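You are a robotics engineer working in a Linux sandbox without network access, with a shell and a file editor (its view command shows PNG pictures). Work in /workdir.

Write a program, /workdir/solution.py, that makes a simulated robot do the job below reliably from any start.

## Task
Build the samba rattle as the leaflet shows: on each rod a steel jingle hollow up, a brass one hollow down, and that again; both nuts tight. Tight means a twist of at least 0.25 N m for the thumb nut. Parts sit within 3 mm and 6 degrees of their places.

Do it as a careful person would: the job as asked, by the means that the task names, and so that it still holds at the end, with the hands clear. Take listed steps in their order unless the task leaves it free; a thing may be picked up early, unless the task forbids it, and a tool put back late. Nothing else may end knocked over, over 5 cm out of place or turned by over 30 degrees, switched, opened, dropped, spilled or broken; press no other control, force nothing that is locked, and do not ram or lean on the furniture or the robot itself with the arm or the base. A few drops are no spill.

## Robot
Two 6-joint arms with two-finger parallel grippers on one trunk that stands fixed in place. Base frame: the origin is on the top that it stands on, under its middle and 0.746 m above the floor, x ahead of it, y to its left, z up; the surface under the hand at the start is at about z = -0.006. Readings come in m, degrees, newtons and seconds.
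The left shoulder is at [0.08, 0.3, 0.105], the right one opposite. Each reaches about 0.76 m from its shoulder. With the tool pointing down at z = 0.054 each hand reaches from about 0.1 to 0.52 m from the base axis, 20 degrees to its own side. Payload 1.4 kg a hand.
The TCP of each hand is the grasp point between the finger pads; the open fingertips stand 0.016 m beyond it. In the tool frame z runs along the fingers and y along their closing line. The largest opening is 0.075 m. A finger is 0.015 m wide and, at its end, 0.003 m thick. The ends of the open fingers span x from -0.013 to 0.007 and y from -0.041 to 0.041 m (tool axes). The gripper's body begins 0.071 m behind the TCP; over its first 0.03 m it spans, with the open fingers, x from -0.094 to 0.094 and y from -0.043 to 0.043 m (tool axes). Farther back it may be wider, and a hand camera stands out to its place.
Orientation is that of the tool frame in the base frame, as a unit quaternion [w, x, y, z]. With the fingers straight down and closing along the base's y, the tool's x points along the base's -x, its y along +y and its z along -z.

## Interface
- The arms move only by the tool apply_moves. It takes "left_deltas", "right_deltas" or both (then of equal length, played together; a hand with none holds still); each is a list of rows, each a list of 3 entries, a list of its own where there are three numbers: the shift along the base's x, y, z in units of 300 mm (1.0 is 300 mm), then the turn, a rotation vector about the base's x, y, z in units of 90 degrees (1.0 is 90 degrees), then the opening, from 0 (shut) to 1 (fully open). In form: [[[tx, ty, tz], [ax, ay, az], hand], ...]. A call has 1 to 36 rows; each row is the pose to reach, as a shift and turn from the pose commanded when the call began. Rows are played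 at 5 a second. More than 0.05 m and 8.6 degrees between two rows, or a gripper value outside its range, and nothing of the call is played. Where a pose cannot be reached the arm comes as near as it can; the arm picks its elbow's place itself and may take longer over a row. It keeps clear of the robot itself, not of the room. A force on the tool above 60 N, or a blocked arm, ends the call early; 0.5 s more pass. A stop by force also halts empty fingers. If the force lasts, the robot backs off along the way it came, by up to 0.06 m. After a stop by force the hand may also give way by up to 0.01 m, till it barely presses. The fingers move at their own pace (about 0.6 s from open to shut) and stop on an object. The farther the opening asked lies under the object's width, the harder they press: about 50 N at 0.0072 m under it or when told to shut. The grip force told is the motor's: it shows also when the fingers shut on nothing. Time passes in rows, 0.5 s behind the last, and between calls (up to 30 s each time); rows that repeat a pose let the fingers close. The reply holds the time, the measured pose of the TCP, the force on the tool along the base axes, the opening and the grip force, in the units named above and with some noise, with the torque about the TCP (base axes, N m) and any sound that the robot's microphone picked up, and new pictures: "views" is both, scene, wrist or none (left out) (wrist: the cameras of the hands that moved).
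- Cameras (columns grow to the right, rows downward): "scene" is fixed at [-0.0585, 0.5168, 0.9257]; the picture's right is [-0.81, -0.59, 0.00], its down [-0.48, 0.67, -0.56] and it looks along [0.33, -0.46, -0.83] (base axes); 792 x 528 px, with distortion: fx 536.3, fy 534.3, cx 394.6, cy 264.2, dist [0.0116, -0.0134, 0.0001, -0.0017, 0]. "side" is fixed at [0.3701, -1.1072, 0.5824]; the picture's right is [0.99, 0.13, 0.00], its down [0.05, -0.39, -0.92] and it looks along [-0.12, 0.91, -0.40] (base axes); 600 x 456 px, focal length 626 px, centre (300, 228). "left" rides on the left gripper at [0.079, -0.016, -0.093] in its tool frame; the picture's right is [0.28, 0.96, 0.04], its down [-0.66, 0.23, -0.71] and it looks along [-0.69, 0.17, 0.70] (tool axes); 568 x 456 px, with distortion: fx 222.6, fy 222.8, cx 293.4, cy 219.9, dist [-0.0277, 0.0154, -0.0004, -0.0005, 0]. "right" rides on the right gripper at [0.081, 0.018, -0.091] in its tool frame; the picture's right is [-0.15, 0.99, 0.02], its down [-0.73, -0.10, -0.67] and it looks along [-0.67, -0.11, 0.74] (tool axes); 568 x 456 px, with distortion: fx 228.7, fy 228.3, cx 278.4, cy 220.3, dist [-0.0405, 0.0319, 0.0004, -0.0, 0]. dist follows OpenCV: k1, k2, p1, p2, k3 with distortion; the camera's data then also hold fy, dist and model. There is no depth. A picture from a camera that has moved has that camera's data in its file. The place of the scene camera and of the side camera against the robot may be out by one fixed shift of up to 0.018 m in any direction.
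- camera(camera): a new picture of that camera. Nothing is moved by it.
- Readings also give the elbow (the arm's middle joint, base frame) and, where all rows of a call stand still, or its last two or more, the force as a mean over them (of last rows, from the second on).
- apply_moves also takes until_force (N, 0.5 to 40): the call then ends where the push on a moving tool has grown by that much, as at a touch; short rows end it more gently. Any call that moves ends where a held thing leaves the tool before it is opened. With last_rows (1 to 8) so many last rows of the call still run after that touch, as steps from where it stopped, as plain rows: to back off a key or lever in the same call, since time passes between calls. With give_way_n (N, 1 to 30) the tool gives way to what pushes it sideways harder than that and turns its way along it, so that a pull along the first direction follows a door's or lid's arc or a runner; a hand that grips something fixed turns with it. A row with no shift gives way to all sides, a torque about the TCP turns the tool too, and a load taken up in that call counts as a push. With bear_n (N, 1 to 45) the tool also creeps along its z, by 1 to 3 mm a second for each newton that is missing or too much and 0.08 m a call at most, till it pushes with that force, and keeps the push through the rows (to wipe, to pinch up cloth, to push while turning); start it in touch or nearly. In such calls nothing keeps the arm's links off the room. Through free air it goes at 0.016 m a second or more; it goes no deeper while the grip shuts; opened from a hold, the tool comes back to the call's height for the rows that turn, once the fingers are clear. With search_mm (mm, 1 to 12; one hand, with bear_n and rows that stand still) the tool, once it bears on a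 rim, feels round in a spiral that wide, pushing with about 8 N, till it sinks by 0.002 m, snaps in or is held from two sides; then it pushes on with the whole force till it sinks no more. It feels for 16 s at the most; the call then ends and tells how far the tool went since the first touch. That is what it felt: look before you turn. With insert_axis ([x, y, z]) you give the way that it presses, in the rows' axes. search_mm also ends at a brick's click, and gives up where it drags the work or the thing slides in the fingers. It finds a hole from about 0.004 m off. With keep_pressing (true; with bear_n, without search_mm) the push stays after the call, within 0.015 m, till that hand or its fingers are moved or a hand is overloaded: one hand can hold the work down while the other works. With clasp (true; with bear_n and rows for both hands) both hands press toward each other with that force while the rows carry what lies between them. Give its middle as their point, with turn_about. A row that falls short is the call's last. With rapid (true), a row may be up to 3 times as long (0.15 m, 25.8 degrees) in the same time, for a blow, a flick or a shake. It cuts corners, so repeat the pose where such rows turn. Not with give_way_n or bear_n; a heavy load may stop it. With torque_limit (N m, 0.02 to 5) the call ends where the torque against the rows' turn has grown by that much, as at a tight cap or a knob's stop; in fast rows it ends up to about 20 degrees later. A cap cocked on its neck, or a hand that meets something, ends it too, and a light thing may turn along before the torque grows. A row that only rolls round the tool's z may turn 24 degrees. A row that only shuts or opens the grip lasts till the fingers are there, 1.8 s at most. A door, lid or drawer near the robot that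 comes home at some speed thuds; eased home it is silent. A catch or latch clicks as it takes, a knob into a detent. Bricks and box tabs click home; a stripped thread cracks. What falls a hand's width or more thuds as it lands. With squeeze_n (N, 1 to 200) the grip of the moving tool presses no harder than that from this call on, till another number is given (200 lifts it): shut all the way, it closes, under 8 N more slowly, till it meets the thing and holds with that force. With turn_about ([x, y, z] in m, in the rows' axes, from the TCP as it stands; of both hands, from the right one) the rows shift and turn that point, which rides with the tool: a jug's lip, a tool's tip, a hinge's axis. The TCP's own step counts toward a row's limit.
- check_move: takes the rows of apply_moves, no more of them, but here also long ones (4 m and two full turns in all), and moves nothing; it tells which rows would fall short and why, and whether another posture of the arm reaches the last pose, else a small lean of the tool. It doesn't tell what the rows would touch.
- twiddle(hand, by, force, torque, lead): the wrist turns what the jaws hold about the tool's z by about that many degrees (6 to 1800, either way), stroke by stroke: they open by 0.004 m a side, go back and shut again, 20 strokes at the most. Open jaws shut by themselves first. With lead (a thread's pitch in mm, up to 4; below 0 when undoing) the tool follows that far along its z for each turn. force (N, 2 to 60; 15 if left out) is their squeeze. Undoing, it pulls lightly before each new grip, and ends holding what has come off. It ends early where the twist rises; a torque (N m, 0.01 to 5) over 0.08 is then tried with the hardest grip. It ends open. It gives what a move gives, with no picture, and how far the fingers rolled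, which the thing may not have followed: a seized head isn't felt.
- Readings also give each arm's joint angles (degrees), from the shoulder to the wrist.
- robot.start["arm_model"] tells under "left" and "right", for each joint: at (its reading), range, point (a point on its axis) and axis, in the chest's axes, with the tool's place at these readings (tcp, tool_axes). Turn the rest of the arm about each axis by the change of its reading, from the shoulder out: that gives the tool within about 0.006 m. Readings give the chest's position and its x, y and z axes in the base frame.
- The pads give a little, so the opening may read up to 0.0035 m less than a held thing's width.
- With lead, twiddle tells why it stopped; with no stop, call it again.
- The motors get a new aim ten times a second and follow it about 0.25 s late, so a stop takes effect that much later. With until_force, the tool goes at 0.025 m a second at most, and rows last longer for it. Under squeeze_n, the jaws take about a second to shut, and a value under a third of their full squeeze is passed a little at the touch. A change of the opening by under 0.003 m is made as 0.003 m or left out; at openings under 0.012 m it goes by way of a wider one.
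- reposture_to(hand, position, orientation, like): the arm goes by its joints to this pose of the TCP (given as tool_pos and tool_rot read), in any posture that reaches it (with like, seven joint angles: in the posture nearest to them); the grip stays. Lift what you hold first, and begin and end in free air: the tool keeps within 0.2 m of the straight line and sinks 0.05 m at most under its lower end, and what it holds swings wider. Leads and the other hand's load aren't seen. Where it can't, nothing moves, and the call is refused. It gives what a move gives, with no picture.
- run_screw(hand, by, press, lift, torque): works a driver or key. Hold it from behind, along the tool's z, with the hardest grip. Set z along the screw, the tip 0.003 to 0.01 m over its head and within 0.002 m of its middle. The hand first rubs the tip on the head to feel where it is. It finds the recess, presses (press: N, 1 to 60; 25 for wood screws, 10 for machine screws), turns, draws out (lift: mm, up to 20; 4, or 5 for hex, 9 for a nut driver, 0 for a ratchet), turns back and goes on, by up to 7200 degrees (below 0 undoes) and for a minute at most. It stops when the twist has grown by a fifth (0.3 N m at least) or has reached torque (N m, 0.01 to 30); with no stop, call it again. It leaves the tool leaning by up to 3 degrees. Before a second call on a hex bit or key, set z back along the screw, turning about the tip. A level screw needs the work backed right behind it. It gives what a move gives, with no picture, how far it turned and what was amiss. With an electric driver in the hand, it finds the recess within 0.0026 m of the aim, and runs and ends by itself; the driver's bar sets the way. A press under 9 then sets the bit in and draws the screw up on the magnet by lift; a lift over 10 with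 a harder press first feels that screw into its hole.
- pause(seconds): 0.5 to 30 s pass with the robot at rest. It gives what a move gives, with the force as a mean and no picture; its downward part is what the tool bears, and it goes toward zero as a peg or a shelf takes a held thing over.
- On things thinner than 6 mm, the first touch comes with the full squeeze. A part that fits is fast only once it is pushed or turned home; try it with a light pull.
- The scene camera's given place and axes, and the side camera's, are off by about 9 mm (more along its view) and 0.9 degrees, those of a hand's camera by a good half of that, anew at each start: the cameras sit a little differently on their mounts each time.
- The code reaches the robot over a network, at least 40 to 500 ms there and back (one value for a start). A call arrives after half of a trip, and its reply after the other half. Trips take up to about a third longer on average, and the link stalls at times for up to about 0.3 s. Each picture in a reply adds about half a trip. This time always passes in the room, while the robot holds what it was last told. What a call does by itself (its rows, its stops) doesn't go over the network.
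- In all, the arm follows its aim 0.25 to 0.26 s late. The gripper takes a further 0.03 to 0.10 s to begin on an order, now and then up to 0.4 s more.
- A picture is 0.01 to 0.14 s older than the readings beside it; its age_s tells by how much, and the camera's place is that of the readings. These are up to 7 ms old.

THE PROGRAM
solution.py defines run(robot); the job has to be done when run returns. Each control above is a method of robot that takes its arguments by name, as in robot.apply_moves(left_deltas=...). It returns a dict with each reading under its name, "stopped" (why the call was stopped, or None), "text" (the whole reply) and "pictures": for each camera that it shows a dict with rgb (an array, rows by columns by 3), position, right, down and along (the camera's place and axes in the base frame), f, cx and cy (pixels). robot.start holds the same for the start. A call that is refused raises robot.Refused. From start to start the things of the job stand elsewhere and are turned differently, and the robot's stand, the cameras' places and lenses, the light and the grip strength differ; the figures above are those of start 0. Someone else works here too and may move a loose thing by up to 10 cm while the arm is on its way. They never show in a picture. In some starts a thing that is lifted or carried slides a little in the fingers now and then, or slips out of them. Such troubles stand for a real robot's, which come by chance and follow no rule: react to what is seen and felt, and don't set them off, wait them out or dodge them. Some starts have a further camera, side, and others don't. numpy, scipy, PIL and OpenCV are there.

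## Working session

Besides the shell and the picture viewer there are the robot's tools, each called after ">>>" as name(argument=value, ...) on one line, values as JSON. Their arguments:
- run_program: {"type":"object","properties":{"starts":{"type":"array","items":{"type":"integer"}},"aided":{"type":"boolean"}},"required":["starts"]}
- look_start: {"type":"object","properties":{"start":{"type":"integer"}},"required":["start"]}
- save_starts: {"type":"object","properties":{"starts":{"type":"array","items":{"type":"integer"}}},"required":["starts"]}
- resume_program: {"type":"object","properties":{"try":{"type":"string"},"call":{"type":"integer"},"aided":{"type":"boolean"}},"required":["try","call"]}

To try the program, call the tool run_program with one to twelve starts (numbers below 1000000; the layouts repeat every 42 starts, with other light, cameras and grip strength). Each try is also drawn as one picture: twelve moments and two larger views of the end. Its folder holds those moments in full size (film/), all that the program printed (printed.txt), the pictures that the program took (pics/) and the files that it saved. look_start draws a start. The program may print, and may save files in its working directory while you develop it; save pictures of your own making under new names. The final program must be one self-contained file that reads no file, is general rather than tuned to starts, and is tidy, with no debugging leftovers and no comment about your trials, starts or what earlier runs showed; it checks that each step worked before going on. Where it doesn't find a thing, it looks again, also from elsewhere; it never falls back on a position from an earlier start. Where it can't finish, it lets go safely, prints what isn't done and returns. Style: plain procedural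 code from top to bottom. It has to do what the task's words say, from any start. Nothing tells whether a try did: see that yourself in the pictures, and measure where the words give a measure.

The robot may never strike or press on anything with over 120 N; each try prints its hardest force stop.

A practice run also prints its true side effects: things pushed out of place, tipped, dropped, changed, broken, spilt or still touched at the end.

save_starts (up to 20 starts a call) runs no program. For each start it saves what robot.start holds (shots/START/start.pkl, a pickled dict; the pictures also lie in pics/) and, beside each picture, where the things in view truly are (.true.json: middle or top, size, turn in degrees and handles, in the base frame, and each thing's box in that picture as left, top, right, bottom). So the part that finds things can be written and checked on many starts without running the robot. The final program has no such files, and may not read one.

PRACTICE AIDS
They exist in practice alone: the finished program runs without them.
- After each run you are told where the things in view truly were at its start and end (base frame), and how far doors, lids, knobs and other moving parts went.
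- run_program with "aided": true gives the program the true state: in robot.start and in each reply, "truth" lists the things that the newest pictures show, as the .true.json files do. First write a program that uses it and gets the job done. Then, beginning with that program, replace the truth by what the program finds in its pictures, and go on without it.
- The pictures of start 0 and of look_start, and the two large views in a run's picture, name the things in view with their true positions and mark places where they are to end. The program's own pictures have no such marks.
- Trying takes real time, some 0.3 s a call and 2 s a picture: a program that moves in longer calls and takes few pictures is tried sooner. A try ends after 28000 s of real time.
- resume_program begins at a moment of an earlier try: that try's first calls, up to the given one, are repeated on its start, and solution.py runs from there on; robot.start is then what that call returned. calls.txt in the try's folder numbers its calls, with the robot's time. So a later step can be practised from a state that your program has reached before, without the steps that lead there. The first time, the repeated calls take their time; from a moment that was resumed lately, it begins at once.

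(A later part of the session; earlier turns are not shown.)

```bash
cd /workdir && cat src/40_camera.py src/42_parts.py src/48_table.py
```

```text
# ---------------------------------------------------------------- the hand cameras

# The fingers' outlines as a hand's camera sees them, with y measured outward from the pad.
FINGERS = MM * np.array([
    [[-44.22, 0.39, -35.82], [-29.65, 0.48, -15.04], [-16.87, 0.06, 1.17], [-4.13, 0.07, 15.4], [7.35, 0.07, 15.25],
     [7.15, 2.66, 14.03], [7.39, 6.83, -11.09], [7.57, 7.54, -13.96], [8.41, 21.19, -49.31]],
    [[-37.38, 0.8, -25.74], [-26.84, 0.51, -9.09], [-17.51, -0.1, 1.18], [-4.59, -0.06, 15.93], [7.2, 0, 15.73],
     [6.29, 2.86, 14.77], [6.13, 7.45, -10.61], [6.32, 8.22, -13.28], [6.04, 23.13, -48.56]]])
FINGER_ROOT = MM * np.array([[12, 27, -66], [20, 27, -75], [20, 0, -75], [-60, 0, -62]])
PALM = MM * np.array([[-60, 70, -62], [-60, -70, -62], [10, -70, -140], [10, 70, -140]])


def finger_outline(arm, opening, side, root=False):
    points = FINGERS[0 if side == arm.mirror else 1]
    points = np.vstack([points, FINGER_ROOT]) if root else points
    return ((points + [0, opening / 2, 0]) * [1, side, 1])[::side]


def pixels(view, points):
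    """Where points of the room lie in a picture."""
    local = carry(inverse(view.camera), points)
    x, y = np.moveaxis(local[..., :2] / np.maximum(local[..., 2:], MM), -1, 0)
    k1, k2, p1, p2 = view.distortion[:4]
    r2 = np.minimum(x * x + y * y, 4)
    scale = 1 + k1 * r2 + k2 * r2 * r2 + 2 * np.clip(p1 * y + p2 * x, -0.1, 0.1)
    bent = np.stack([x * scale + p2 * r2, y * scale + p1 * r2], axis=-1)
    return np.clip(bent * np.diag(view.lens)[:2] + view.lens[:2, 2], -20000, 20000)


def sample(image, places, how=cv2.INTER_LINEAR):
    return cv2.remap(image, places.astype(np.float32), None, how)


def hand_mask(view, holding=False):
    """1 where the hand hides nothing. A held part is hidden by the camera's own side's finger at most."""
    mask = np.ones(view.image.shape[:2], np.uint8)
    shapes = [finger_outline(view.arm, view.opening, side, root=True) for side in (1, -1)
              if not holding or side * view.arm.mount[1, 3] > view.opening / 2]
    for shape in shapes + [PALM]:
        cv2.fillPoly(mask, [pixels(view, carry(view.tool, shape)).round().astype(np.int32)], 0)
    return cv2.erode(mask, np.ones((7, 7), np.uint8), borderValue=0)


def place_view(view):
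    view.tool = true_pose(view.arm, view.joints)
    view.camera = view.tool @ view.arm.mount


def make_view(arm, picture):
    view = SimpleNamespace(
        arm=arm, joints=arm.joints + arm.play, opening=arm.opening, likeness={},
        image=picture["rgb"].astype(np.float32) * arm.balance,
        lens=np.array([[picture["f"], 0, picture["cx"]], [0, picture.get("fy", picture["f"]), picture["cy"]],
                       [0, 0, 1]]),
        distortion=np.array(picture.get("dist", np.zeros(5)), float))
    place_view(view)
    view.mask = hand_mask(view)
    return view


def look(arm):
    return make_view(arm, arm.robot.camera(camera=arm.side)["pictures"][arm.side])


def beads(view, line):
    """Points along a line of corners, a few pixels apart, with their pixels and the normals there."""
    lengths = norm(np.diff(unit(line - view.camera[:3, 3]), axis=0)) * view.lens[0, 0]
    at = np.interp(np.arange(1, lengths.sum(), 3), np.r_[0, np.cumsum(lengths)], np.arange(len(line)))
    way = np.diff(line, axis=0)[at.astype(int)]
    points = line[at.astype(int)] + way * (at % 1)[:, None]
    places = pixels(view, points)
    along = unit(pixels(view, points + 0.1 * MM * unit(way)) - places)
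    return points, places, along[:, ::-1] * [1, -1]


def edge_offsets(image, places, normals, reach):
    """How far along each normal the nearest clear edge lies, and how strong it is.

    In an image of one channel, only edges that fall along the normal count.
    """
    steps = np.arange(-reach - 1, reach + 1.01, 0.5)
    line = places[:, None] + steps[:, None] * normals[:, None]
    aside = normals[:, None, ::-1] * [0.8, -0.8]
    profile = sum(sample(image, line + k * aside, cv2.INTER_CUBIC) for k in (-1, 0, 1)) / 3
    slope = (profile[:, :-3] + profile[:, 1:-2] - profile[:, 2:-1] - profile[:, 3:]) / 2
    slope = norm(slope) if slope.ndim == 3 else slope
    steps = steps[2:-3] + 0.25
    before, here, after = slope[:, :-2], slope[:, 1:-1], slope[:, 2:]
    peaks = here * (here >= before) * (here >= after)
    best = np.arange(len(places)), np.argmax(peaks * np.exp(-0.5 * (steps / reach) ** 2), axis=1)
    bend = np.minimum(before[best] - 2 * here[best] + after[best], -1e-9)
    return steps[best[1]] + 0.25 * np.clip((before[best] - after[best]) / bend, -1, 1), peaks[best]


def edge_slopes(view, points, normals, about):
    """How far outline points move along their normals as their body shifts, and turns about a point."""
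    places = pixels(view, points)
    slopes = np.stack([((pixels(view, points + 1e-6 * axis) - places) * normals).sum(axis=1) / 1e-6
                       for axis in np.eye(3)], axis=1)
    return np.hstack([slopes, np.cross(points - about, slopes)])


def edge_weights(offsets, reach):
    return 2 / np.hypot(1, offsets / (0.2 * reach))


def best_step(terms, straying, spread):
    """The least-squares step for rows of weighted slopes and misses, with a pull back to the expected."""
    slopes = terms[:, :-1] * spread
    return spread * np.linalg.solve(slopes.T @ slopes + np.eye(len(spread)),
                                    slopes.T @ terms[:, -1] - straying / spread)


def find_mount(arm, views):
    """Find how the camera sits on the hand and what its colour cast is, from the dark grey fingers."""
    view = SimpleNamespace(**vars(views[0]))
    view.camera = arm.mount
    image = np.mean([other.image for other in views], axis=0)
    outlines = [finger_outline(arm, view.opening, side) for side in (1, -1)]
    points, _, normals = map(np.vstack, zip(*[beads(view, line) for line in outlines]))
    shade = cv2.GaussianBlur(np.log(image.mean(axis=2) + 5), (0, 0), 1.5)
    shifts = MM * np.array(list(product(np.arange(-18, 18.1, 1.2), repeat=3)))
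    places = pixels(view, points[::3] - shifts[:, None])
    contrast = sample(shade, places + 2 * normals[::3]) - sample(shade, places - 2 * normals[::3])
    view.camera = pose(shifts[np.clip(contrast, -0.15, 0.3).sum(axis=1).argmax()]) @ arm.mount
    for reach in (5, 4, 3, 2, 2, 2):
        points, places, normals = map(np.vstack, zip(*[beads(view, line) for line in outlines]))
        offsets, strength = edge_offsets(-image.mean(axis=2), places, normals, reach)
        inside = np.all((places > 8) & (places < np.array(shade.shape[::-1]) - 8), axis=1)
        weights = edge_weights(offsets, reach) * (strength > 3) * inside
        terms = np.c_[-edge_slopes(view, points, normals, view.camera[:3, 3]), offsets] * weights[:, None]
        view.camera = nudged(view.camera, best_step(terms, step_between(arm.mount, view.camera),
                                                    np.repeat([5 * MM, 0.4 * DEG], 3)))
    grey = np.median(sample(image, (places - 5 * normals)[None, inside])[0], axis=0)
    arm.mount, arm.balance = view.camera, grey.mean() / grey
    for view in views:
        view.image = view.image * arm.balance
        place_view(view)
        view.mask = hand_mask(view)
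    arm.dbg = np.median(np.abs(offsets))  # dev


# ---------------------------------------------------------------- the parts

def ring(radius, *heights, x=0, count=36):
    angles = np.arange(count) * 2 * np.pi / count
    return MM * np.array([[x + radius * np.cos(a), radius * np.sin(a), z] for z in heights for a in angles])


def corners(xs, ys, zs):
    return MM * np.array(list(product(xs, ys, zs)))


RODS, POSTS = (-56, 0, 56), (-106, 106)    # in mm along the frame
COUNT = {"steel": 6, "brass": 6, "sleeve": 2, "rail": 1, "nut": 2}

# A part is drawn from convex pieces: those of its own colour, and marks that only show as edges.
BODIES = {
    "frame": [corners((-150, 150), (-17.55, 17.55), (0, 16.9))] + [corners([x], (-15, 15), [17.3]) for x in (-124.7, 124.7)],
    "rail": [corners((-125.1, 125.1), (-16.14, 16.14), (-4.8, 5))],
    "steel": [np.vstack([ring(21.88, -0.5, 0.5), ring(6, -5)])],
    "brass": [np.vstack([ring(21.75, -0.5, 0.5), ring(6, 5)])],
    "sleeve": [ring(8.73, -22.5, 22.3)],
    "nut": [ring(12.95, -5.55, 5.55, count=12)]}
MARKS = {
    "frame": [ring(2.89, 72, 87.3, x=x) for x in POSTS],
    "rail": [ring(3.5, 5, x=x) for x in POSTS] + [ring(2.85, 5, x=x) for x in RODS],
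    "steel": [ring(2.75, -4.2)],
    "brass": [ring(2.7, 4.3)],
    "sleeve": [ring(3.3, 22.3)],
    "nut": [ring(3.1, 5.55)]}
STORED_AT = {"frame": 0, "rail": 19 * MM, "steel": 24.75 * MM, "brass": 17.6 * MM, "sleeve": 22.5 * MM, "nut": 10 * MM}


def likeness(view, kind):
    """How much each pixel looks like this kind of part."""
    if kind not in view.likeness:
        red, green, blue = np.moveaxis(np.log(cv2.GaussianBlur(view.image, (0, 0), 0.7) + 3), -1, 0)
        bright = np.maximum(np.maximum(red, green), blue)
        red, blue = red - green, blue - green
        if kind == "frame":
            like = np.clip((np.minimum(-red, -1.8 * blue) - 0.1) / 0.4, 0, 1)
        elif kind in ("rail", "brass"):
            like = np.clip((np.minimum(red, 0) - blue - 0.4) / 0.45, 0, 1)
        elif kind == "sleeve":
            like = np.clip((blue - 0.5 * red - 0.2) / 0.5, 0, 1)
        elif kind == "steel":
            like = np.clip(1.2 - np.hypot(1.5 * red + 0.04, blue) / 0.3, 0, 1) * np.clip((bright - 3.7) / 0.5, 0, 1)
        else:
            like = -2 * np.maximum(bright, 3.0) - 3 * np.clip(np.abs(red), 0, 0.2)
        view.likeness[kind] = like.astype(np.float32)
    return view.likeness[kind]


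def silhouettes(view, pieces, place):
    """Points, pixels and outward normals along the visible outlines of convex pieces."""
    found = [(np.zeros((0, 3)), np.zeros((0, 2)), np.zeros((0, 2)))]
    for piece in pieces:
        rays = unit(carry(inverse(view.camera) @ place, piece))
        middle = rays.mean(axis=0)
        if middle[2] > 0.1:
            flat = rays[:, :2] / (rays @ middle)[:, None]
            order = cv2.convexHull(flat.astype(np.float32), returnPoints=False)[:, 0]
            found.append(beads(view, carry(place, piece[np.r_[order, order[0]]])))
    points, places, normals = map(np.vstack, zip(*found))
    columns, rows = np.clip(places.round().astype(int), 0, np.array(view.mask.shape[::-1]) - 1).T
    shown = (view.mask[rows, columns] > 0) & (carry(inverse(view.camera), points)[:, 2] > 10 * MM)
    x, y, z = carry(inverse(view.tool), points).T
    shown &= (np.abs(y) < view.opening / 2 - MM) | (x > 9 * MM) | (z > 18 * MM) | (z - x > 23 * MM)  # not in a pad
    return points[shown], places[shown], normals[shown]


def edge_terms(view, kind, place, reach):
    """Weighted slopes and misses of a part's edges in a view, and which points of its outline fit."""
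    terms, fitting = [np.zeros((0, 7))], np.zeros(0, bool)
    like = likeness(view, kind)
    for pieces in (BODIES, MARKS) if reach <= 3 else (BODIES,):
        points, places, normals = silhouettes(view, pieces[kind], place)
        if len(points):
            offsets, strength = edge_offsets(view.image if reach <= 3 else 60 * like, places, normals, reach)
            clear = strength > (4 if kind == "nut" else 8)
            if pieces is BODIES:
                inner, outer = sample(like, places + (offsets + [[-2], [2]])[..., None] * normals)
                fitting = clear & (inner - outer > 0.2) & (np.abs(offsets) < 1)
                clear = clear * np.where(inner - outer > 0.2, 1, 0.7 * (kind in ("steel", "nut") and reach <= 3))
            weights = edge_weights(offsets, reach) * clear
            terms.append(np.c_[edge_slopes(view, points, normals, place[:3, 3]), offsets] * weights[:, None])
    return np.vstack(terms), fitting


def fitted(views, kind, guess, spread):
    """The pose that fits a part's edges best, and the share of its outline that is borne out.

    The spread tells how far off the guess may be, along and about the part's own axes.
    """
    place, axes = guess, np.kron(np.eye(2), guess[:3, :3])
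    for reach in (3, 3, 3, 2, 2, 2, 2):
        terms, fitting = map(np.concatenate, zip(*[edge_terms(view, kind, place, reach) for view in views]))
        terms[:, :6] = terms[:, :6] @ axes
        place = nudged(place, axes @ best_step(terms, step_between(guess, place) @ axes, spread))
    return place, fitting.sum() / (len(fitting) + 4)


def leeway(across, up, tilt, turn):
    return np.array([across * MM, across * MM, up * MM, tilt * DEG, tilt * DEG, turn * DEG])


def searched(views, kind, guesses, shifts):
    """Of the guessed poses and their shifts, the one whose outlines lie best on edges in the pictures."""
    results = []
    for guess in guesses:
        score, count = np.zeros(len(shifts)), 4
        for view, pieces in product(views, (BODIES, MARKS)):
            points, _, normals = silhouettes(view, pieces[kind], guess)
            every = len(points) // 80 + 1
            if len(points):
                places = pixels(view, points[::every] + shifts[:, None])
                inner, outer = places - 1.7 * normals[::every], places + 1.7 * normals[::every]
                ratio = (sample(view.image, inner) + 10) / (sample(view.image, outer) + 10)
                evidence = norm(np.log(ratio)).clip(0, 0.5) * 0.6
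                if pieces is BODIES:
                    evidence += (sample(likeness(view, kind), inner) - sample(likeness(view, kind), outer)).clip(-0.3, 0.5)
                score += (evidence * sample(view.mask, places)).sum(axis=1)
                count += places.shape[1]
        score = score / count - 0.5 * norm(shifts)
        results.append((score.max(), pose(shifts[score.argmax()]) @ guess))
    return max(results, key=lambda result: result[0])[1]


def level_shifts(most, step=2):
    return corners(np.arange(-most, most + 0.1, step), np.arange(-most, most + 0.1, step), [0])


def table_map(views, middle):
    """For each cell of the map, how far it lies inside the open table, clear of walls and leaflet."""
    red, green, blue = [blended(views, 0, lambda view: np.log(view.image[..., channel] + 3)) for channel in range(3)]
    tint = cv2.GaussianBlur(np.nan_to_num(np.dstack([red - green + 0.02, 0.5 * (blue - green)])), (0, 0), 1)
    usual = np.median(tint[norm(MAP - middle) < 0.25], axis=0)
    wooden = (tint[..., 0] > 0.1) & (tint[..., 1] < -0.08)
    plain = (tint @ usual > 0.55 * usual @ usual) & (unit(tint) @ unit(usual) > 0.85) | wooden
    plain = cv2.morphologyEx(plain.astype(np.uint8), cv2.MORPH_OPEN, np.ones((3, 3), np.uint8))
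    outline = max(cv2.findContours(plain, cv2.RETR_EXTERNAL, cv2.CHAIN_APPROX_SIMPLE)[0], key=cv2.contourArea)
    inside = cv2.morphologyEx(cv2.fillPoly(np.zeros_like(plain), [outline], 1), cv2.MORPH_CLOSE,
                              cv2.getStructuringElement(cv2.MORPH_ELLIPSE, (25, 25)))
    global DBG; DBG = plain, np.exp(np.dstack([blue, green, red]))  # dev
    return CELL * (cv2.distanceTransform(inside, cv2.DIST_L2, 5) - cv2.distanceTransform(1 - inside, cv2.DIST_L2, 5))
```

>>> run_program(starts=[0,1,2,3,4,5])

```text
start 0: the program ran to its end; ended at 984 s after 544 calls; force stops 0; side effects: none; picture: runs/015_start0/film.png
truly, at the start (base frame, m): rattle frame middle [0.332, 0.11, 0.038], turned -91.0 degrees; steel jingle middle [0.188, 0.419, 0.016], turned -68.0 degrees; steel jingle middle [0.261, 0.449, 0.016], turned -86.0 degrees; steel jingle middle [0.334, 0.479, 0.016], turned 107.0 degrees; steel jingle middle [0.22, 0.344, 0.016], turned 96.0 degrees; steel jingle middle [0.292, 0.376, 0.016], turned 116.0 degrees; steel jingle middle [0.364, 0.405, 0.016], turned 106.0 degrees; brass jingle middle [0.232, -0.216, 0.015], turned -103.0 degrees; brass jingle middle [0.307, -0.236, 0.015], turned 92.0 degrees; brass jingle middle [0.383, -0.256, 0.015], turned -109.0 degrees; brass jingle middle [0.211, -0.293, 0.015], turned -91.0 degrees; brass jingle middle [0.287, -0.314, 0.015], turned 72.0 degrees; brass jingle middle [0.362, -0.333, 0.015], turned -83.0 degrees; top rail middle [0.182, 0.142, 0.013], turned -89.0 degrees; spacer sleeve middle [0.359, -0.102, 0.016], turned 150.0 degrees; spacer sleeve middle [0.179, -0.051, 0.016], turned -43.0 degrees
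truly, at the end (base frame, m): rattle frame middle [0.33, 0.109, 0.038], turned -91.0 degrees; steel jingle middle [0.33, 0.053, 0.014], turned -168.0 degrees; steel jingle middle [0.33, 0.109, 0.014], turned -143.0 degrees; steel jingle middle [0.331, 0.165, 0.014], turned 47.0 degrees; steel jingle middle [0.22, 0.345, 0.016], turned 96.0 degrees; steel jingle middle [0.291, 0.376, 0.016], turned 116.0 degrees; steel jingle middle [0.364, 0.405, 0.016], turned 106.0 degrees; brass jingle middle [0.232, -0.216, 0.015], turned -103.0 degrees; brass jingle middle [0.308, -0.236, 0.015], turned 92.0 degrees; brass jingle middle [0.383, -0.256, 0.015], turned -109.0 degrees; brass jingle middle [0.33, 0.053, 0.019], turned -91.0 degrees; brass jingle middle [0.33, 0.108, 0.019], turned 130.0 degrees; brass jingle middle [0.363, -0.333, 0.015], turned -83.0 degrees; top rail middle [0.182, 0.142, 0.013], turned -89.0 degrees; spacer sleeve middle [0.359, -0.102, 0.016], turned 150.0 degrees; spacer sleeve middle [0.179, -0.051, 0.016], turned -43.0 degrees
brass: it is not where it was
brass: it is not where it was
brass: it is not where it was
brass: it is not where it was
Not finished: a brass could not be fitted.
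cpu 105

start 1: the program ran to its end; ended at 1161 s after 772 calls; force stops 0; side effects: none; picture: runs/015_start1/film.png
truly, at the start (base frame, m): rattle frame middle [0.335, 0.052, 0.043], turned -80.0 degrees; steel jingle middle [0.272, 0.379, 0.021], turned 99.0 degrees; steel jingle middle [0.339, 0.419, 0.021], turned 122.0 degrees; steel jingle middle [0.406, 0.459, 0.021], turned 111.0 degrees; steel jingle middle [0.312, 0.31, 0.021], turned -66.0 degrees; steel jingle middle [0.381, 0.35, 0.021], turned -70.0 degrees; steel jingle middle [0.447, 0.391, 0.021], turned -56.0 degrees; brass jingle middle [0.233, -0.228, 0.02], turned -73.0 degrees; brass jingle middle [0.31, -0.212, 0.02], turned -101.0 degrees; brass jingle middle [0.386, -0.194, 0.02], turned 91.0 degrees; brass jingle middle [0.251, -0.306, 0.02], turned 120.0 degrees; brass jingle middle [0.327, -0.289, 0.02], turned -82.0 degrees; brass jingle middle [0.404, -0.273, 0.02], turned -91.0 degrees; top rail middle [0.231, 0.057, 0.018], turned 98.0 degrees; spacer sleeve middle [0.229, -0.115, 0.021], turned -116.0 degrees; spacer sleeve middle [0.433, -0.376, 0.021], turned 26.0 degrees
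truly, at the end (base frame, m): rattle frame middle [0.335, 0.052, 0.043], turned -80.0 degrees; steel jingle middle [0.334, 0.052, 0.029], turned 35.0 degrees; steel jingle middle [0.326, 0.106, 0.019], turned 48.0 degrees; steel jingle middle [0.335, 0.052, 0.019], turned 44.0 degrees; steel jingle middle [0.344, -0.003, 0.029], turned -117.0 degrees; steel jingle middle [0.326, 0.107, 0.029], turned -122.0 degrees; steel jingle middle [0.345, -0.003, 0.019], turned -117.0 degrees; brass jingle middle [0.335, -0.227, 0.016], turned -123.0 degrees; brass jingle middle [0.335, 0.051, 0.034], turned 122.0 degrees; brass jingle middle [0.344, -0.003, 0.024], turned -177.0 degrees; brass jingle middle [0.336, 0.051, 0.024], turned -34.0 degrees; brass jingle middle [0.326, 0.107, 0.024], turned -27.0 degrees; top rail middle [0.231, 0.057, 0.018], turned 98.0 degrees; spacer sleeve middle [0.229, -0.115, 0.021], turned -116.0 degrees; spacer sleeve middle [0.433, -0.376, 0.021], turned 26.0 degrees; thumb nut middle [0.445, 0.245, 0.007], turned -113.0 degrees
brass: the frame is not where it was
brass: it is not where it was
brass: it is not where it was
brass: it is not where it was
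Not finished: a brass could not be fitted.
cpu 116

start 2: the program ran to its end; ended at 1187 s after 856 calls; force stops 0; side effects: none; picture: runs/015_start2/film.png
truly, at the start (base frame, m): rattle frame middle [0.333, 0.086, 0.044], turned -83.0 degrees; steel jingle middle [0.219, 0.421, 0.022], turned 88.0 degrees; steel jingle middle [0.294, 0.442, 0.022], turned 106.0 degrees; steel jingle middle [0.369, 0.463, 0.022], turned 109.0 degrees; steel jingle middle [0.241, 0.344, 0.022], turned -83.0 degrees; steel jingle middle [0.317, 0.364, 0.022], turned -86.0 degrees; steel jingle middle [0.391, 0.386, 0.022], turned -73.0 degrees; brass jingle middle [0.18, -0.227, 0.02], turned 100.0 degrees; brass jingle middle [0.255, -0.208, 0.02], turned -83.0 degrees; brass jingle middle [0.331, -0.189, 0.02], turned -79.0 degrees; brass jingle middle [0.199, -0.305, 0.02], turned 99.0 degrees; brass jingle middle [0.275, -0.286, 0.02], turned 91.0 degrees; brass jingle middle [0.35, -0.266, 0.02], turned 122.0 degrees; top rail middle [0.275, 0.081, 0.019], turned 89.0 degrees; spacer sleeve middle [0.453, 0.218, 0.022], turned 139.0 degrees; spacer sleeve middle [0.447, -0.115, 0.022], turned 114.0 degrees
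truly, at the end (base frame, m): rattle frame middle [0.328, 0.088, 0.044], turned -83.0 degrees; steel jingle middle [0.322, 0.144, 0.02], turned 4.0 degrees; steel jingle middle [0.328, 0.089, 0.02], turned 20.0 degrees; steel jingle middle [0.335, 0.033, 0.02], turned 27.0 degrees; steel jingle middle [0.334, 0.034, 0.03], turned -156.0 degrees; steel jingle middle [0.322, 0.145, 0.03], turned -113.0 degrees; steel jingle middle [0.329, 0.089, 0.03], turned -126.0 degrees; brass jingle middle [0.334, 0.034, 0.035], turned 73.0 degrees; brass jingle middle [0.328, 0.088, 0.035], turned -56.0 degrees; brass jingle middle [0.321, 0.143, 0.035], turned -45.0 degrees; brass jingle middle [0.335, 0.033, 0.025], turned -118.0 degrees; brass jingle middle [0.328, 0.088, 0.025], turned 141.0 degrees; brass jingle middle [0.321, 0.145, 0.025], turned 170.0 degrees; top rail middle [0.327, 0.087, 0.068], turned 97.0 degrees; spacer sleeve middle [0.316, 0.194, 0.04], turned -139.0 degrees; spacer sleeve middle [0.34, -0.016, 0.04], turned 115.0 degrees
rail: the frame is not where it was
rail: it was not found
rail: it was not found
rail: it was not found
Not finished: a rail could not be fitted.
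cpu 101

start 3: the program ran to its end; ended at 1955 s after 1384 calls; force stops 0; side effects: shaker board was pushed out of place; picture: runs/015_start3/film.png
truly, at the start (base frame, m): rattle frame middle [0.312, -0.047, 0.039], turned -86.0 degrees; steel jingle middle [0.21, 0.329, 0.017], turned -85.0 degrees; steel jingle middle [0.288, 0.338, 0.017], turned 77.0 degrees; steel jingle middle [0.364, 0.345, 0.017], turned 102.0 degrees; steel jingle middle [0.218, 0.25, 0.017], turned 87.0 degrees; steel jingle middle [0.295, 0.257, 0.017], turned -76.0 degrees; steel jingle middle [0.374, 0.266, 0.017], turned 83.0 degrees; brass jingle middle [0.335, -0.326, 0.015], turned -66.0 degrees; brass jingle middle [0.413, -0.326, 0.015], turned -76.0 degrees; brass jingle middle [0.492, -0.327, 0.015], turned -81.0 degrees; brass jingle middle [0.336, -0.407, 0.015], turned -100.0 degrees; brass jingle middle [0.414, -0.406, 0.015], turned -88.0 degrees; brass jingle middle [0.491, -0.405, 0.015], turned 99.0 degrees; top rail middle [0.176, -0.044, 0.013], turned 99.0 degrees; spacer sleeve middle [0.084, 0.131, 0.017], turned -88.0 degrees; spacer sleeve middle [0.571, -0.268, 0.017], turned 9.0 degrees
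truly, at the end (base frame, m): rattle frame middle [0.407, -0.127, 0.039], turned -175.0 degrees; steel jingle middle [0.407, -0.128, 0.015], turned 162.0 degrees; steel jingle middle [0.352, -0.132, 0.015], turned -78.0 degrees; steel jingle middle [0.463, -0.123, 0.015], turned -45.0 degrees; steel jingle middle [0.407, -0.127, 0.025], turned -7.0 degrees; steel jingle middle [0.463, -0.121, 0.025], turned 156.0 degrees; brass jingle middle [0.463, -0.121, 0.03], turned -80.0 degrees; brass jingle middle [0.351, -0.132, 0.03], turned -107.0 degrees; brass jingle middle [0.407, -0.127, 0.03], turned -101.0 degrees; brass jingle middle [0.463, -0.121, 0.02], turned -85.0 degrees; brass jingle middle [0.407, -0.127, 0.02], turned -99.0 degrees; brass jingle middle [0.35, -0.132, 0.02], turned 77.0 degrees; top rail middle [0.407, -0.127, 0.062], turned 5.0 degrees; spacer sleeve middle [0.301, -0.136, 0.035], turned 120.0 degrees; spacer sleeve middle [0.513, -0.118, 0.035], turned -3.0 degrees; thumb nut middle [0.302, -0.136, 0.075], turned 142.0 degrees
rail: it did not go on
The rattle is built and both nuts are tight.
cpu 98

start 4: the program ran to its end; ended at 1350 s after 915 calls; force stops 0; side effects: none; picture: runs/015_start4/film.png
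truly, at the start (base frame, m): rattle frame middle [0.323, 0.099, 0.04], turned -102.0 degrees; steel jingle middle [0.235, 0.436, 0.018], turned 94.0 degrees; steel jingle middle [0.31, 0.457, 0.018], turned -67.0 degrees; steel jingle middle [0.385, 0.479, 0.018], turned 123.0 degrees; steel jingle middle [0.257, 0.359, 0.018], turned -67.0 degrees; steel jingle middle [0.332, 0.38, 0.018], turned 139.0 degrees; steel jingle middle [0.408, 0.401, 0.018], turned -91.0 degrees; brass jingle middle [0.246, -0.152, 0.016], turned 101.0 degrees; brass jingle middle [0.324, -0.163, 0.016], turned -96.0 degrees; brass jingle middle [0.401, -0.172, 0.016], turned -99.0 degrees; brass jingle middle [0.235, -0.231, 0.016], turned -108.0 degrees; brass jingle middle [0.312, -0.242, 0.016], turned -81.0 degrees; brass jingle middle [0.39, -0.253, 0.016], turned 75.0 degrees; top rail middle [0.251, 0.142, 0.014], turned 90.0 degrees; spacer sleeve middle [0.428, 0.137, 0.026], turned 69.0 degrees; spacer sleeve middle [0.383, 0.129, 0.018], turned -123.0 degrees
truly, at the end (base frame, m): rattle frame middle [0.317, 0.11, 0.04], turned -99.0 degrees; steel jingle middle [0.309, 0.055, 0.016], turned -18.0 degrees; steel jingle middle [0.327, 0.166, 0.016], turned -140.0 degrees; steel jingle middle [0.317, 0.111, 0.016], turned 60.0 degrees; steel jingle middle [0.257, 0.358, 0.018], turned -67.0 degrees; steel jingle middle [0.332, 0.38, 0.018], turned 139.0 degrees; steel jingle middle [0.407, 0.401, 0.018], turned -90.0 degrees; brass jingle middle [0.252, -0.151, 0.016], turned 98.0 degrees; brass jingle middle [0.327, -0.165, 0.016], turned -97.0 degrees; brass jingle middle [0.404, -0.178, 0.016], turned -98.0 degrees; brass jingle middle [0.31, 0.055, 0.021],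 turned -75.0 degrees; brass jingle middle [0.318, -0.22, 0.012], turned -83.0 degrees; brass jingle middle [0.317, 0.109, 0.021], turned 128.0 degrees; top rail middle [0.251, 0.142, 0.014], turned 90.0 degrees; spacer sleeve middle [0.428, 0.137, 0.026], turned 69.0 degrees; spacer sleeve middle [0.383, 0.129, 0.018], turned -123.0 degrees
brass: it is not where it was
brass: it is not where it was
brass: it is not where it was
brass: it did not go on
Not finished: a brass could not be fitted.
cpu 110

start 5: the program ran to its end; ended at 2634 s after 1526 calls; force stops 0; side effects: none; picture: runs/015_start5/film.png
truly, at the start (base frame, m): rattle frame middle [0.362, 0.117, 0.037], turned -100.0 degrees; steel jingle middle [0.241, 0.537, 0.015], turned -91.0 degrees; steel jingle middle [0.318, 0.521, 0.015], turned -100.0 degrees; steel jingle middle [0.394, 0.506, 0.015], turned 101.0 degrees; steel jingle middle [0.226, 0.459, 0.015], turned -83.0 degrees; steel jingle middle [0.302, 0.443, 0.015], turned 84.0 degrees; steel jingle middle [0.379, 0.429, 0.015], turned -117.0 degrees; brass jingle middle [0.195, -0.164, 0.013], turned 70.0 degrees; brass jingle middle [0.271, -0.186, 0.013], turned -101.0 degrees; brass jingle middle [0.345, -0.208, 0.013], turned -99.0 degrees; brass jingle middle [0.173, -0.24, 0.013], turned 72.0 degrees; brass jingle middle [0.247, -0.263, 0.013], turned -109.0 degrees; brass jingle middle [0.322, -0.285, 0.013], turned 87.0 degrees; top rail middle [0.229, 0.039, 0.012], turned -94.0 degrees; spacer sleeve middle [0.499, 0.296, 0.015], turned 44.0 degrees; spacer sleeve middle [0.265, 0.217, 0.015], turned 169.0 degrees
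truly, at the end (base frame, m): rattle frame middle [0.325, 0.036, 0.037], turned -102.0 degrees; steel jingle middle [0.338, 0.091, 0.013], turned 176.0 degrees; steel jingle middle [0.313, -0.018, 0.013], turned -1.0 degrees; steel jingle middle [0.325, 0.035, 0.023], turned -165.0 degrees; steel jingle middle [0.337, 0.091, 0.023], turned 13.0 degrees; steel jingle middle [0.313, -0.019, 0.023], turned 130.0 degrees; brass jingle middle [0.338, 0.091, 0.028], turned 86.0 degrees; brass jingle middle [0.325, 0.036, 0.028], turned -78.0 degrees; brass jingle middle [0.313, -0.02, 0.028], turned -66.0 degrees; brass jingle middle [0.313, -0.018, 0.018], turned 50.0 degrees; brass jingle middle [0.326, 0.035, 0.018], turned -67.0 degrees; brass jingle middle [0.338, 0.09, 0.018], turned 147.0 degrees; top rail middle [0.325, 0.035, 0.062], turned -102.0 degrees; spacer sleeve middle [0.302, -0.052, 0.033], turned -23.0 degrees; spacer sleeve middle [0.348, 0.139, 0.033], turned 141.0 degrees; thumb nut middle [0.348, 0.139, 0.076], turned -49.0 degrees
brass: it did not go on
Not finished: the frame is not where it was.
cpu 112
```

```bash
cd /workdir && for s in 0 1 4; do echo "=== $s"; grep -nE "PLAN|TROUBLE|!!|on pin|gripped" runs/015_start$s/notes.txt | cut -c1-170 | tail -32; done
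```

```text
=== 0
42:55 PLAN steel 56 left (0, 0.0, 0.0)
48:66 gripped 41.1 39.6 [0.39 0.   6.09]
67:85 on pin [-1.22  0.26  2.2  -0.05  1.57  0.  ] 0.8
68:85 PLAN steel 0 left (0, 0.0, 0.02)
72:93 gripped 42.8 49.4 [-0.04  0.    6.57]
96:115 on pin [-1.11  0.64  1.14 -0.29  1.33  0.  ] 0.77
97:115 PLAN steel -56 left (0, 0.02, 0.07)
101:123 gripped 42.5 49.3 [-0.32  0.    7.86]
117:139 on pin [0.02 0.59 3.24 1.01 1.56 0.01] 0.64
119:139 PLAN brass 0 right (12, 0.0, 0.0)
125:151 gripped 41.1 39.7 [1.43 0.   6.41]
240:242 on pin [-1.24 -0.15  2.23 -1.19  1.68  0.01] 0.58
241:242 PLAN brass -56 right (6, 0.15, 0.0)
246:251 gripped 41.1 39.0 [0.56 0.   6.59]
266:271 on pin [ 0.32 -0.4   0.68  0.62  0.44  0.01] 0.88
267:271 PLAN brass 56 right (24, 0.0, 0.0)
272:279 TROUBLE it is not where it was
315:340 PLAN brass 56 right (24, 0.07, 0.07)
318:346 TROUBLE it is not where it was
360:407 PLAN brass 56 right (24, 0.07, 0.54)
364:414 TROUBLE it is not where it was
407:475 PLAN brass 56 right (24, 0.27, 1.0)
411:482 TROUBLE it is not where it was
=== 1
154:177 on pin [-0.86 -0.83  2.1  -0.04  0.23  0.02] 0.79
155:177 PLAN brass 0 right (12, 0.0, 0.0)
158:184 gripped 42.4 52.6 [0.76 0.   7.35]
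179:203 on pin [-0.62 -1.57  2.79 -0.47  0.24  0.  ] 0.9
180:203 PLAN brass 56 right (18, 0.0, 0.02)
191:218 gripped 42.4 52.3 [1.36 0.   7.09]
238:260 on pin [ 0.55 -1.66  1.09  1.95 -0.04  0.02] 0.72
240:260 PLAN steel 0 left (0, 0.0, 0.0)
244:270 gripped 41.9 52.3 [-0.58  0.    7.35]
310:322 on pin [-1.22  0.23  0.79 -0.11  1.03  0.01] 0.88
311:322 PLAN steel 56 left (0, 0.0, 0.02)
318:333 gripped 42.1 52.5 [-0.12  0.    8.27]
338:351 on pin [-1.1   0.75  2.4   0.35  1.11 -0.01] 0.79
339:351 PLAN steel -56 left (6, 0.0, 0.01)
343:359 gripped 41.3 41.6 [-0.49  0.    7.01]
380:392 on pin [-1.07  0.59  1.02  0.57  1.6  -0.02] 0.87
382:392 PLAN brass -56 right (6, 0.02, 0.39)
393:409 gripped 42.1 52.4 [-0.4   0.    6.58]
410:426 on pin [-1.31  0.35  1.07  0.22 -0.28  0.02] 0.49
411:426 PLAN brass 0 right (12, 0.0, 0.4)
416:435 gripped 41.6 41.8 [-0.03  0.    7.51]
463:472 on pin [ 0.06 -1.   -1.11 -0.12 -0.53 -0.  ] 0.57
464:472 PLAN brass 56 right (18, 0.0, 0.42)
476:488 gripped 42.9 53.1 [0.61 0.   6.74]
481:494 TROUBLE the frame is not where it was
485:502 !! apply_moves stopped in row 10 (right hand): the force on the tool changed by as much as was asked; the commanded pose now lies on the row's line, as far along 
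512:564 PLAN brass 56 right (18, 0.02, 0.49)
516:572 TROUBLE it is not where it was
544:633 PLAN brass 56 right (24, 0.07, 0.7)
547:639 TROUBLE it is not where it was
575:700 PLAN brass 56 right (18, 0.15, 1.15)
578:710 TROUBLE it is not where it was
=== 4
43:55 PLAN steel 0 left (0, 0.0, 0.0)
46:63 gripped 42.6 57.1 [-0.33  0.    6.  ]
64:82 on pin [-1.38  0.9   1.75  0.02  1.26  0.01] 0.61
65:82 PLAN steel 56 left (6, 0.0, 0.02)
73:94 gripped 42.2 57.1 [-0.31  0.    7.25]
88:109 on pin [-1.04  0.89  1.25 -0.32  0.64  0.  ] 0.64
89:109 PLAN steel -56 left (0, 0.0, 0.1)
95:119 gripped 42.8 57.6 [1.04 0.   7.6 ]
122:157 on pin [-0.83  1.05  0.33 -1.1   1.43 -0.01] 0.53
124:157 PLAN brass -56 right (6, 0.01, 0.0)
127:166 gripped 42.8 58.1 [0.93 0.   6.32]
164:199 on pin [ 0.59 -0.26 -0.38 -0.3   0.07  0.01] 0.68
165:199 PLAN brass 0 right (12, 0.0, 0.0)
168:206 gripped 41.4 46.2 [1.39 0.   6.46]
213:244 on pin [-1.14 -0.73  0.3  -1.79 -1.04  0.02] 0.77
214:244 PLAN brass 56 right (24, 0.0, 0.0)
218:252 TROUBLE it is not where it was
260:313 PLAN brass 56 right (24, 0.07, 0.07)
263:319 TROUBLE it is not where it was
305:380 PLAN brass 56 right (24, 0.07, 0.09)
308:386 TROUBLE it is not where it was
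351:447 PLAN brass 56 right (30, 0.27, 0.27)
360:462 gripped 41.0 45.5 [1.91 0.   7.83]
772:842 TROUBLE it did not go on
776:852 !! apply_moves stopped in row 11 (right hand): the force on the tool changed by as much as was asked; the commanded pose now lies on the row's line, as far along 
```

View /workdir/runs/015_start3/film.png

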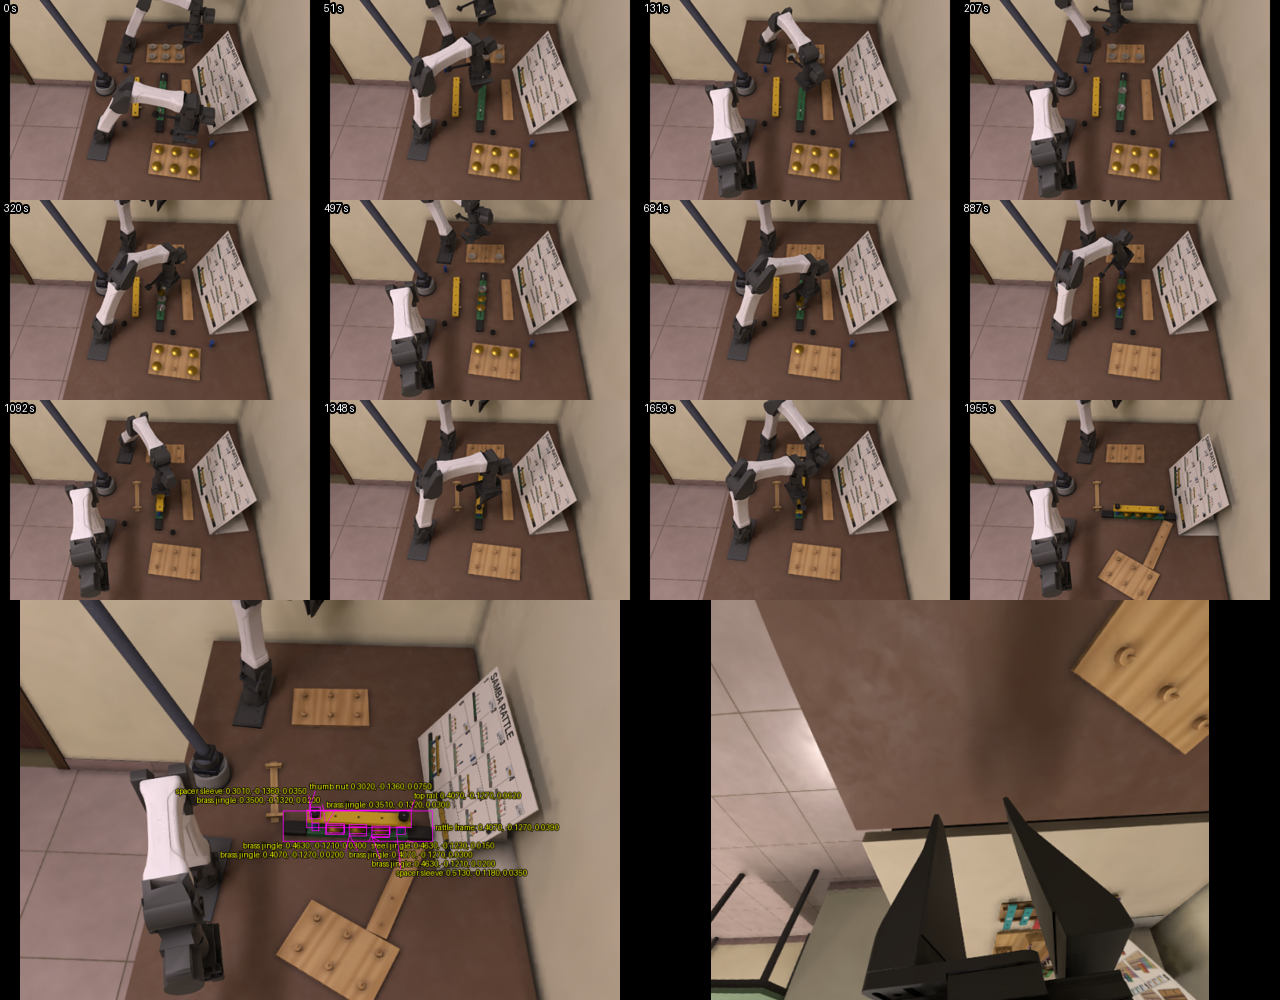

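```bash
cd /workdir && grep -nE "STROKE|hold|wind|!!" runs/015_start3/notes.txt | cut -c1-150 | awk 'NR<12 || (NR>22 && NR<52) || NR>66' | head -110; cat dev/sk.py
```

```text
1020:1079 hold [-0.16  0.2   0.33 -0.12  0.33 -0.05] [0.1, -0.1, 8.0]
1021:1079 STROKE 106.0 left True 0 180
1028:1089 wind 3 True 0.9 0.05 [-1.5, 0.5, 2.4] [0.1, 1.1, 8.1] 23.6
1029:1091 wind 180 True 0.6 0.05 [0.3, -1.9, 3.9] [-0.4, 0.4, 9.9] 23.6
1032:1097 wind 3 True 1.0 0.06 [-0.5, -1.8, 1.9] [1.0, 0.1, 9.7] 24.0
1033:1099 wind 180 True 0.4 0.06 [2.8, -2.3, 4.2] [1.1, 0.1, 10.4] 23.6
1037:1106 wind 3 True 0.9 0.06 [-0.9, 0.2, 2.4] [-0.1, 1.0, 9.1] 23.6
1038:1108 wind 180 True 0.5 0.01 [1.0, 0.9, 3.9] [0.3, 0.0, 10.0] 23.6
1041:1114 wind 3 True 0.6 -0.04 [-1.0, -0.3, 1.6] [-0.2, 0.8, 9.6] 23.6
1042:1116 wind 180 True 0.5 0.03 [3.9, -0.8, 2.7] [0.8, 1.9, 8.5] 23.6
1046:1123 wind 3 True 0.4 0.05 [-3.0, 0.1, 2.7] [0.5, -0.2, 8.7] 23.6
1074:1175 wind 3 True 0.8 0.01 [-1.1, -1.0, 4.3] [0.1, -0.1, 7.5] 23.2
1075:1177 wind 180 True 0.1 0.08 [3.0, -1.7, 3.5] [-0.4, 0.7, 10.9] 23.2
1078:1183 wind 3 True 0.8 0.06 [-0.4, 0.1, 2.7] [-0.9, 1.1, 8.8] 23.2
1079:1185 wind 180 True 1.0 0.13 [2.9, -2.4, 4.6] [-1.2, 0.4, 10.3] 23.2
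1083:1192 wind 3 True 1.2 0.18 [-2.7, 3.2, 0.7] [-1.7, -1.4, 6.8] 23.6
1084:1193 wind 6 True 1.6 0.17 [-2.5, 3.0, 1.1] [-1.6, -0.8, 7.7] 23.6
1085:1194 wind 9 True 2.3 0.2 [-0.6, 0.1, 3.5] [-1.6, 0.3, 7.5] 23.6
1086:1195 wind 12 True 2.6 0.22 [-1.2, -0.8, 1.3] [-0.8, -0.1, 8.0] 23.6
1087:1196 wind 15 True 3.3 0.24 [-0.6, -0.9, 4.0] [-0.9, 0.2, 7.9] 23.6
1088:1197 wind 18 True 3.1 0.34 [-1.3, 1.1, 3.4] [-1.3, -0.9, 7.8] 23.6
1089:1198 wind 21 True 3.6 0.34 [-0.9, 0.6, 4.0] [-1.5, -0.8, 7.3] 23.6
1090:1199 wind 24 True 3.8 0.35 [0.3, 0.3, 4.0] [-2.0, 0.4, 8.7] 23.6
1091:1200 wind 27 True 4.1 0.39 [0.2, 0.2, 4.1] [-1.8, 0.6, 9.0] 23.6
1092:1201 wind 30 True 4.5 0.44 [0.1, -0.8, 3.9] [-0.9, 0.0, 8.0] 23.6
1093:1202 wind 33 True 4.6 0.46 [-0.1, -0.2, 4.7] [-0.7, -0.3, 8.2] 23.6
1097:1218 hold [ 0.83 -0.21  0.42  0.03 -0.16 -0.13] [-0.2, -1.1, 6.5]
1098:1218 STROKE -106.0 right True 0 180
1104:1228 wind 3 True 0.5 0.09 [0.1, -0.3, 6.5] [-0.4, -1.8, 1.5] 24.8
1105:1230 wind 180 True 0.7 0.04 [0.8, 0.1, 6.8] [1.1, -0.3, 3.8] 24.8
1108:1236 wind 3 True 0.6 0.01 [0.1, -0.5, 6.3] [-1.9, -2.6, 2.9] 24.4
1109:1238 wind 180 True 1.1 0.05 [0.0, -1.0, 6.7] [2.9, 0.8, 4.3] 24.4
1113:1245 wind 3 True 0.1 0.03 [-0.1, -0.6, 6.7] [-0.4, -2.5, 3.0] 24.4
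1114:1247 wind 180 True 1.0 0.05 [0.4, 0.5, 7.7] [1.6, -0.1, 3.2] 24.4
1118:1254 wind 3 True 0.3 0.05 [0.8, -0.1, 7.3] [-0.4, -2.2, 0.2] 24.4
1119:1256 wind 180 True 0.7 0.03 [0.0, 0.7, 9.2] [1.9, 0.0, 1.9] 24.4
1122:1262 wind 3 True 0.4 0.01 [0.2, -0.3, 8.2] [-2.0, -2.7, 0.4] 24.4
1123:1264 wind 180 True 0.9 0.04 [0.2, -0.5, 7.7] [0.5, -0.9, 4.1] 24.4
1128:1273 wind 3 True -0.1 0.1 [-0.9, 1.3, 7.6] [-2.3, -3.2, 2.1] 24.0
1129:1275 wind 180 True 0.7 0.11 [0.5, 0.7, 7.6] [2.4, 0.3, 4.1] 24.0
1166:1338 wind 26 True 2.0 0.16 [-0.1, -0.6, 0.2] [-0.7, 0.0, 1.5] 23.2
1167:1339 wind 29 True 2.1 0.21 [0.2, 0.5, 0.1] [-1.4, -1.9, 2.5] 23.2
1168:1340 wind 32 True 2.2 0.28 [0.2, -0.1, -0.1] [-1.9, -3.0, 3.0] 23.2
1169:1341 wind 35 True 2.4 0.21 [-0.3, 0.4, 0.5] [-0.8, -1.5, 0.8] 23.2
1170:1342 wind 38 True 2.4 0.16 [-0.7, -0.5, 0.3] [-1.4, -1.4, 3.2] 23.2
1171:1343 wind 41 True 2.3 0.19 [-1.0, 0.6, 0.1] [-1.5, -1.4, 1.6] 23.2
1172:1344 wind 44 True 2.2 0.23 [0.3, -0.4, -1.1] [-1.4, -1.6, 2.0] 23.2
1173:1345 wind 47 True 2.5 0.26 [-0.4, -0.7, -0.2] [-1.9, -2.5, 1.7] 23.2
1174:1346 wind 50 True 2.5 0.2 [-0.9, -0.2, 0.8] [-0.7, -1.5, 2.1] 23.2
1175:1347 wind 53 True 2.8 0.36 [-0.6, -0.7, 0.3] [-2.4, -2.4, 1.3] 23.2
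1176:1348 wind 56 True 2.8 0.25 [-0.2, -0.5, 0.1] [-1.7, -2.0, 3.4] 23.2
1177:1349 wind 59 True 3.2 0.29 [0.8, 0.5, -0.5] [-1.2, -1.6, 2.0] 23.2
1178:1350 wind 62 True 3.6 0.34 [0.0, 0.2, 0.4] [-0.3, -0.9, 5.1] 23.2
1179:1351 wind 65 True 2.4 0.24 [-0.5, 0.1, 0.8] [-2.8, -1.7, 2.0] 23.2
1180:1352 wind 68 True 2.7 0.25 [-0.8, 0.5, 0.4] [-1.4, -0.8, 1.2] 23.2
1181:1353 wind 71 True 2.1 0.18 [0.1, -0.7, 0.4] [-0.5, -1.3, 2.2] 23.2
1182:1354 wind 74 True 2.5 0.22 [0.7, 0.9, -0.2] [-2.3, -2.2, 1.6] 23.2
1183:1355 wind 77 True 3.1 0.36 [-0.4, 0.4, 0.6] [-3.1, -2.2, 3.1] 23.2
1184:1356 wind 80 True 3.7 0.36 [-0.4, 0.3, -0.4] [-2.2, -0.7, 3.8] 23.2
1185:1357 wind 83 True 4.0 0.42 [-0.1, -0.5, 0.9] [-1.1, -1.3, 3.1] 23.2
1186:1358 wind 86 True 3.0 0.28 [0.0, 0.0, 0.5] [-2.2, -0.7, 2.2] 23.2
1187:1359 wind 89 True 3.1 0.29 [-0.3, -0.3, -0.7] [-1.9, -1.2, 2.6] 23.2
1188:1360 wind 92 True 3.7 0.41 [0.2, 0.1, -0.2] [0.0, 0.2, 4.5] 23.2
1189:1361 wind 95 True 2.9 0.3 [-0.7, -0.4, 0.6] [0.2, 0.6, 3.3] 23.2
1190:1362 wind 98 True 3.2 0.3 [-0.6, -0.6, -0.1] [0.3, 0.6, 4.3] 23.2
1191:1363 wind 101 True 3.4 0.31 [0.5, -0.3, 0.9] [0.2, 0.3, 2.8] 23.2
1192:1364 wind 104 True 3.4 0.32 [-0.6, -0.3, 0.7] [1.5, 0.8, 5.3] 23.2
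1193:1365 wind 107 True 3.5 0.35 [0.0, -0.1, 0.8] [1.9, 0.8, 5.0] 23.2
1194:1366 wind 110 True 3.4 0.33 [0.1, -0.1, 0.9] [1.6, 0.8, 5.4] 23.2
1195:1367 wind 113 True 3.6 0.35 [-0.6, -0.1, -0.2] [2.0, 3.5, 5.0] 23.2
1196:1368 wind 116 True 3.1 0.22 [-0.7, 0.2, 0.3] [1.5, 0.0, 4.1] 23.2
1197:1369 wind 119 True 3.1 0.29 [0.3, 0.1, 0.0] [0.4, 0.9, 5.1] 23.2
1198:1370 wind 122 True 3.7 0.39 [-0.4, 0.2, -0.1] [0.7, 1.0, 5.0] 23.2
1199:1371 wind 125 True 3.8 0.43 [0.4, 0.4, 0.9] [0.3, 1.6, 4.2] 23.2
1200:1372 wind 128 True 3.8 0.41 [-0.9, -0.1, -0.3] [0.4, 0.7, 3.2] 23.2
1201:1373 wind 131 True 4.5 0.44 [0.5, 0.6, 0.0] [-0.2, 1.3, 2.9] 23.2
1202:1374 wind 134 True 4.4 0.43 [0.6, 0.1, -0.2] [0.0, 1.5, 3.9] 23.2
1203:1375 wind 137 True 4.3 0.41 [0.3, 0.5, 0.4] [-0.2, 1.5, 5.0] 23.2
1204:1376 wind 140 True 4.1 0.44 [0.2, 0.2, -0.1] [-0.3, 1.2, 4.1] 23.2
1205:1377 wind 143 True 4.6 0.53 [-0.3, 0.0, -0.2] [0.8, 1.7, 5.8] 23.2
# sk.py run cols scale [x0,y0,x1,y1] calls... (a-b for ranges; suffix r = raw)
exec(open('/workdir/dev/t0.py').read())
def getview(R,i,shop):
    side,cam,tool,op,q,things=R.L[i][2]['sketch'];arm=shop.arms[side=='right'];arm.opening=op;arm.joints=q;arm.play=0
    v=make_view(arm,R.get(i)['pictures'][side]);v.camera,v.tool=cam,tool;return v,things
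def getshop(R): return pickle.load(open(sorted(glob.glob(R.dir+'/shop*.pkl'),key=lambda f:(len(f),f))[0],'rb'))
def draw(v,things,sc,crop=None,gamma=0.75):
    im=cv2.resize((255*(bgr(v)/255)**gamma).astype(np.uint8),None,fx=sc,fy=sc,interpolation=cv2.INTER_CUBIC if sc>1 else cv2.INTER_AREA)
    m=v.mask;v.mask=hand_mask(v,True)
    for k,p in things: dots(im,silhouettes(v,BODIES[k]+MARKS[k],p)[1],(255,0,255) if k=='frame' else (0,0,255),sc)
    v.mask=m
    if crop is not None: c=[int(x*sc) for x in crop];im=im[c[1]:c[3],c[0]:c[2]]
    return im
if __name__=='__main__':
    R=Replay(sys.argv[1]);cols=int(sys.argv[2]);sc=float(sys.argv[3]);A=sys.argv[4:];crop=None;shop=getshop(R)
    if ',' in A[0]: crop=list(map(int,A.pop(0).split(',')))
    I=[]
    for a in A: a=list(map(int,a.split('-')));I+=[i for i in range(a[0],min(a[-1]+1,len(R.L))) if R.L[i][2]['pictures']]
    ims=[draw(*getview(R,i,shop),sc,crop) if 'sketch' in R.L[i][2] else cv2.resize(list(R.get(i)['pictures'].values())[0]['rgb'][...,::-1],None,fx=sc,fy=sc) for i in I]
    mont(ims,cols,'/tmp/a.png',1,I)
```

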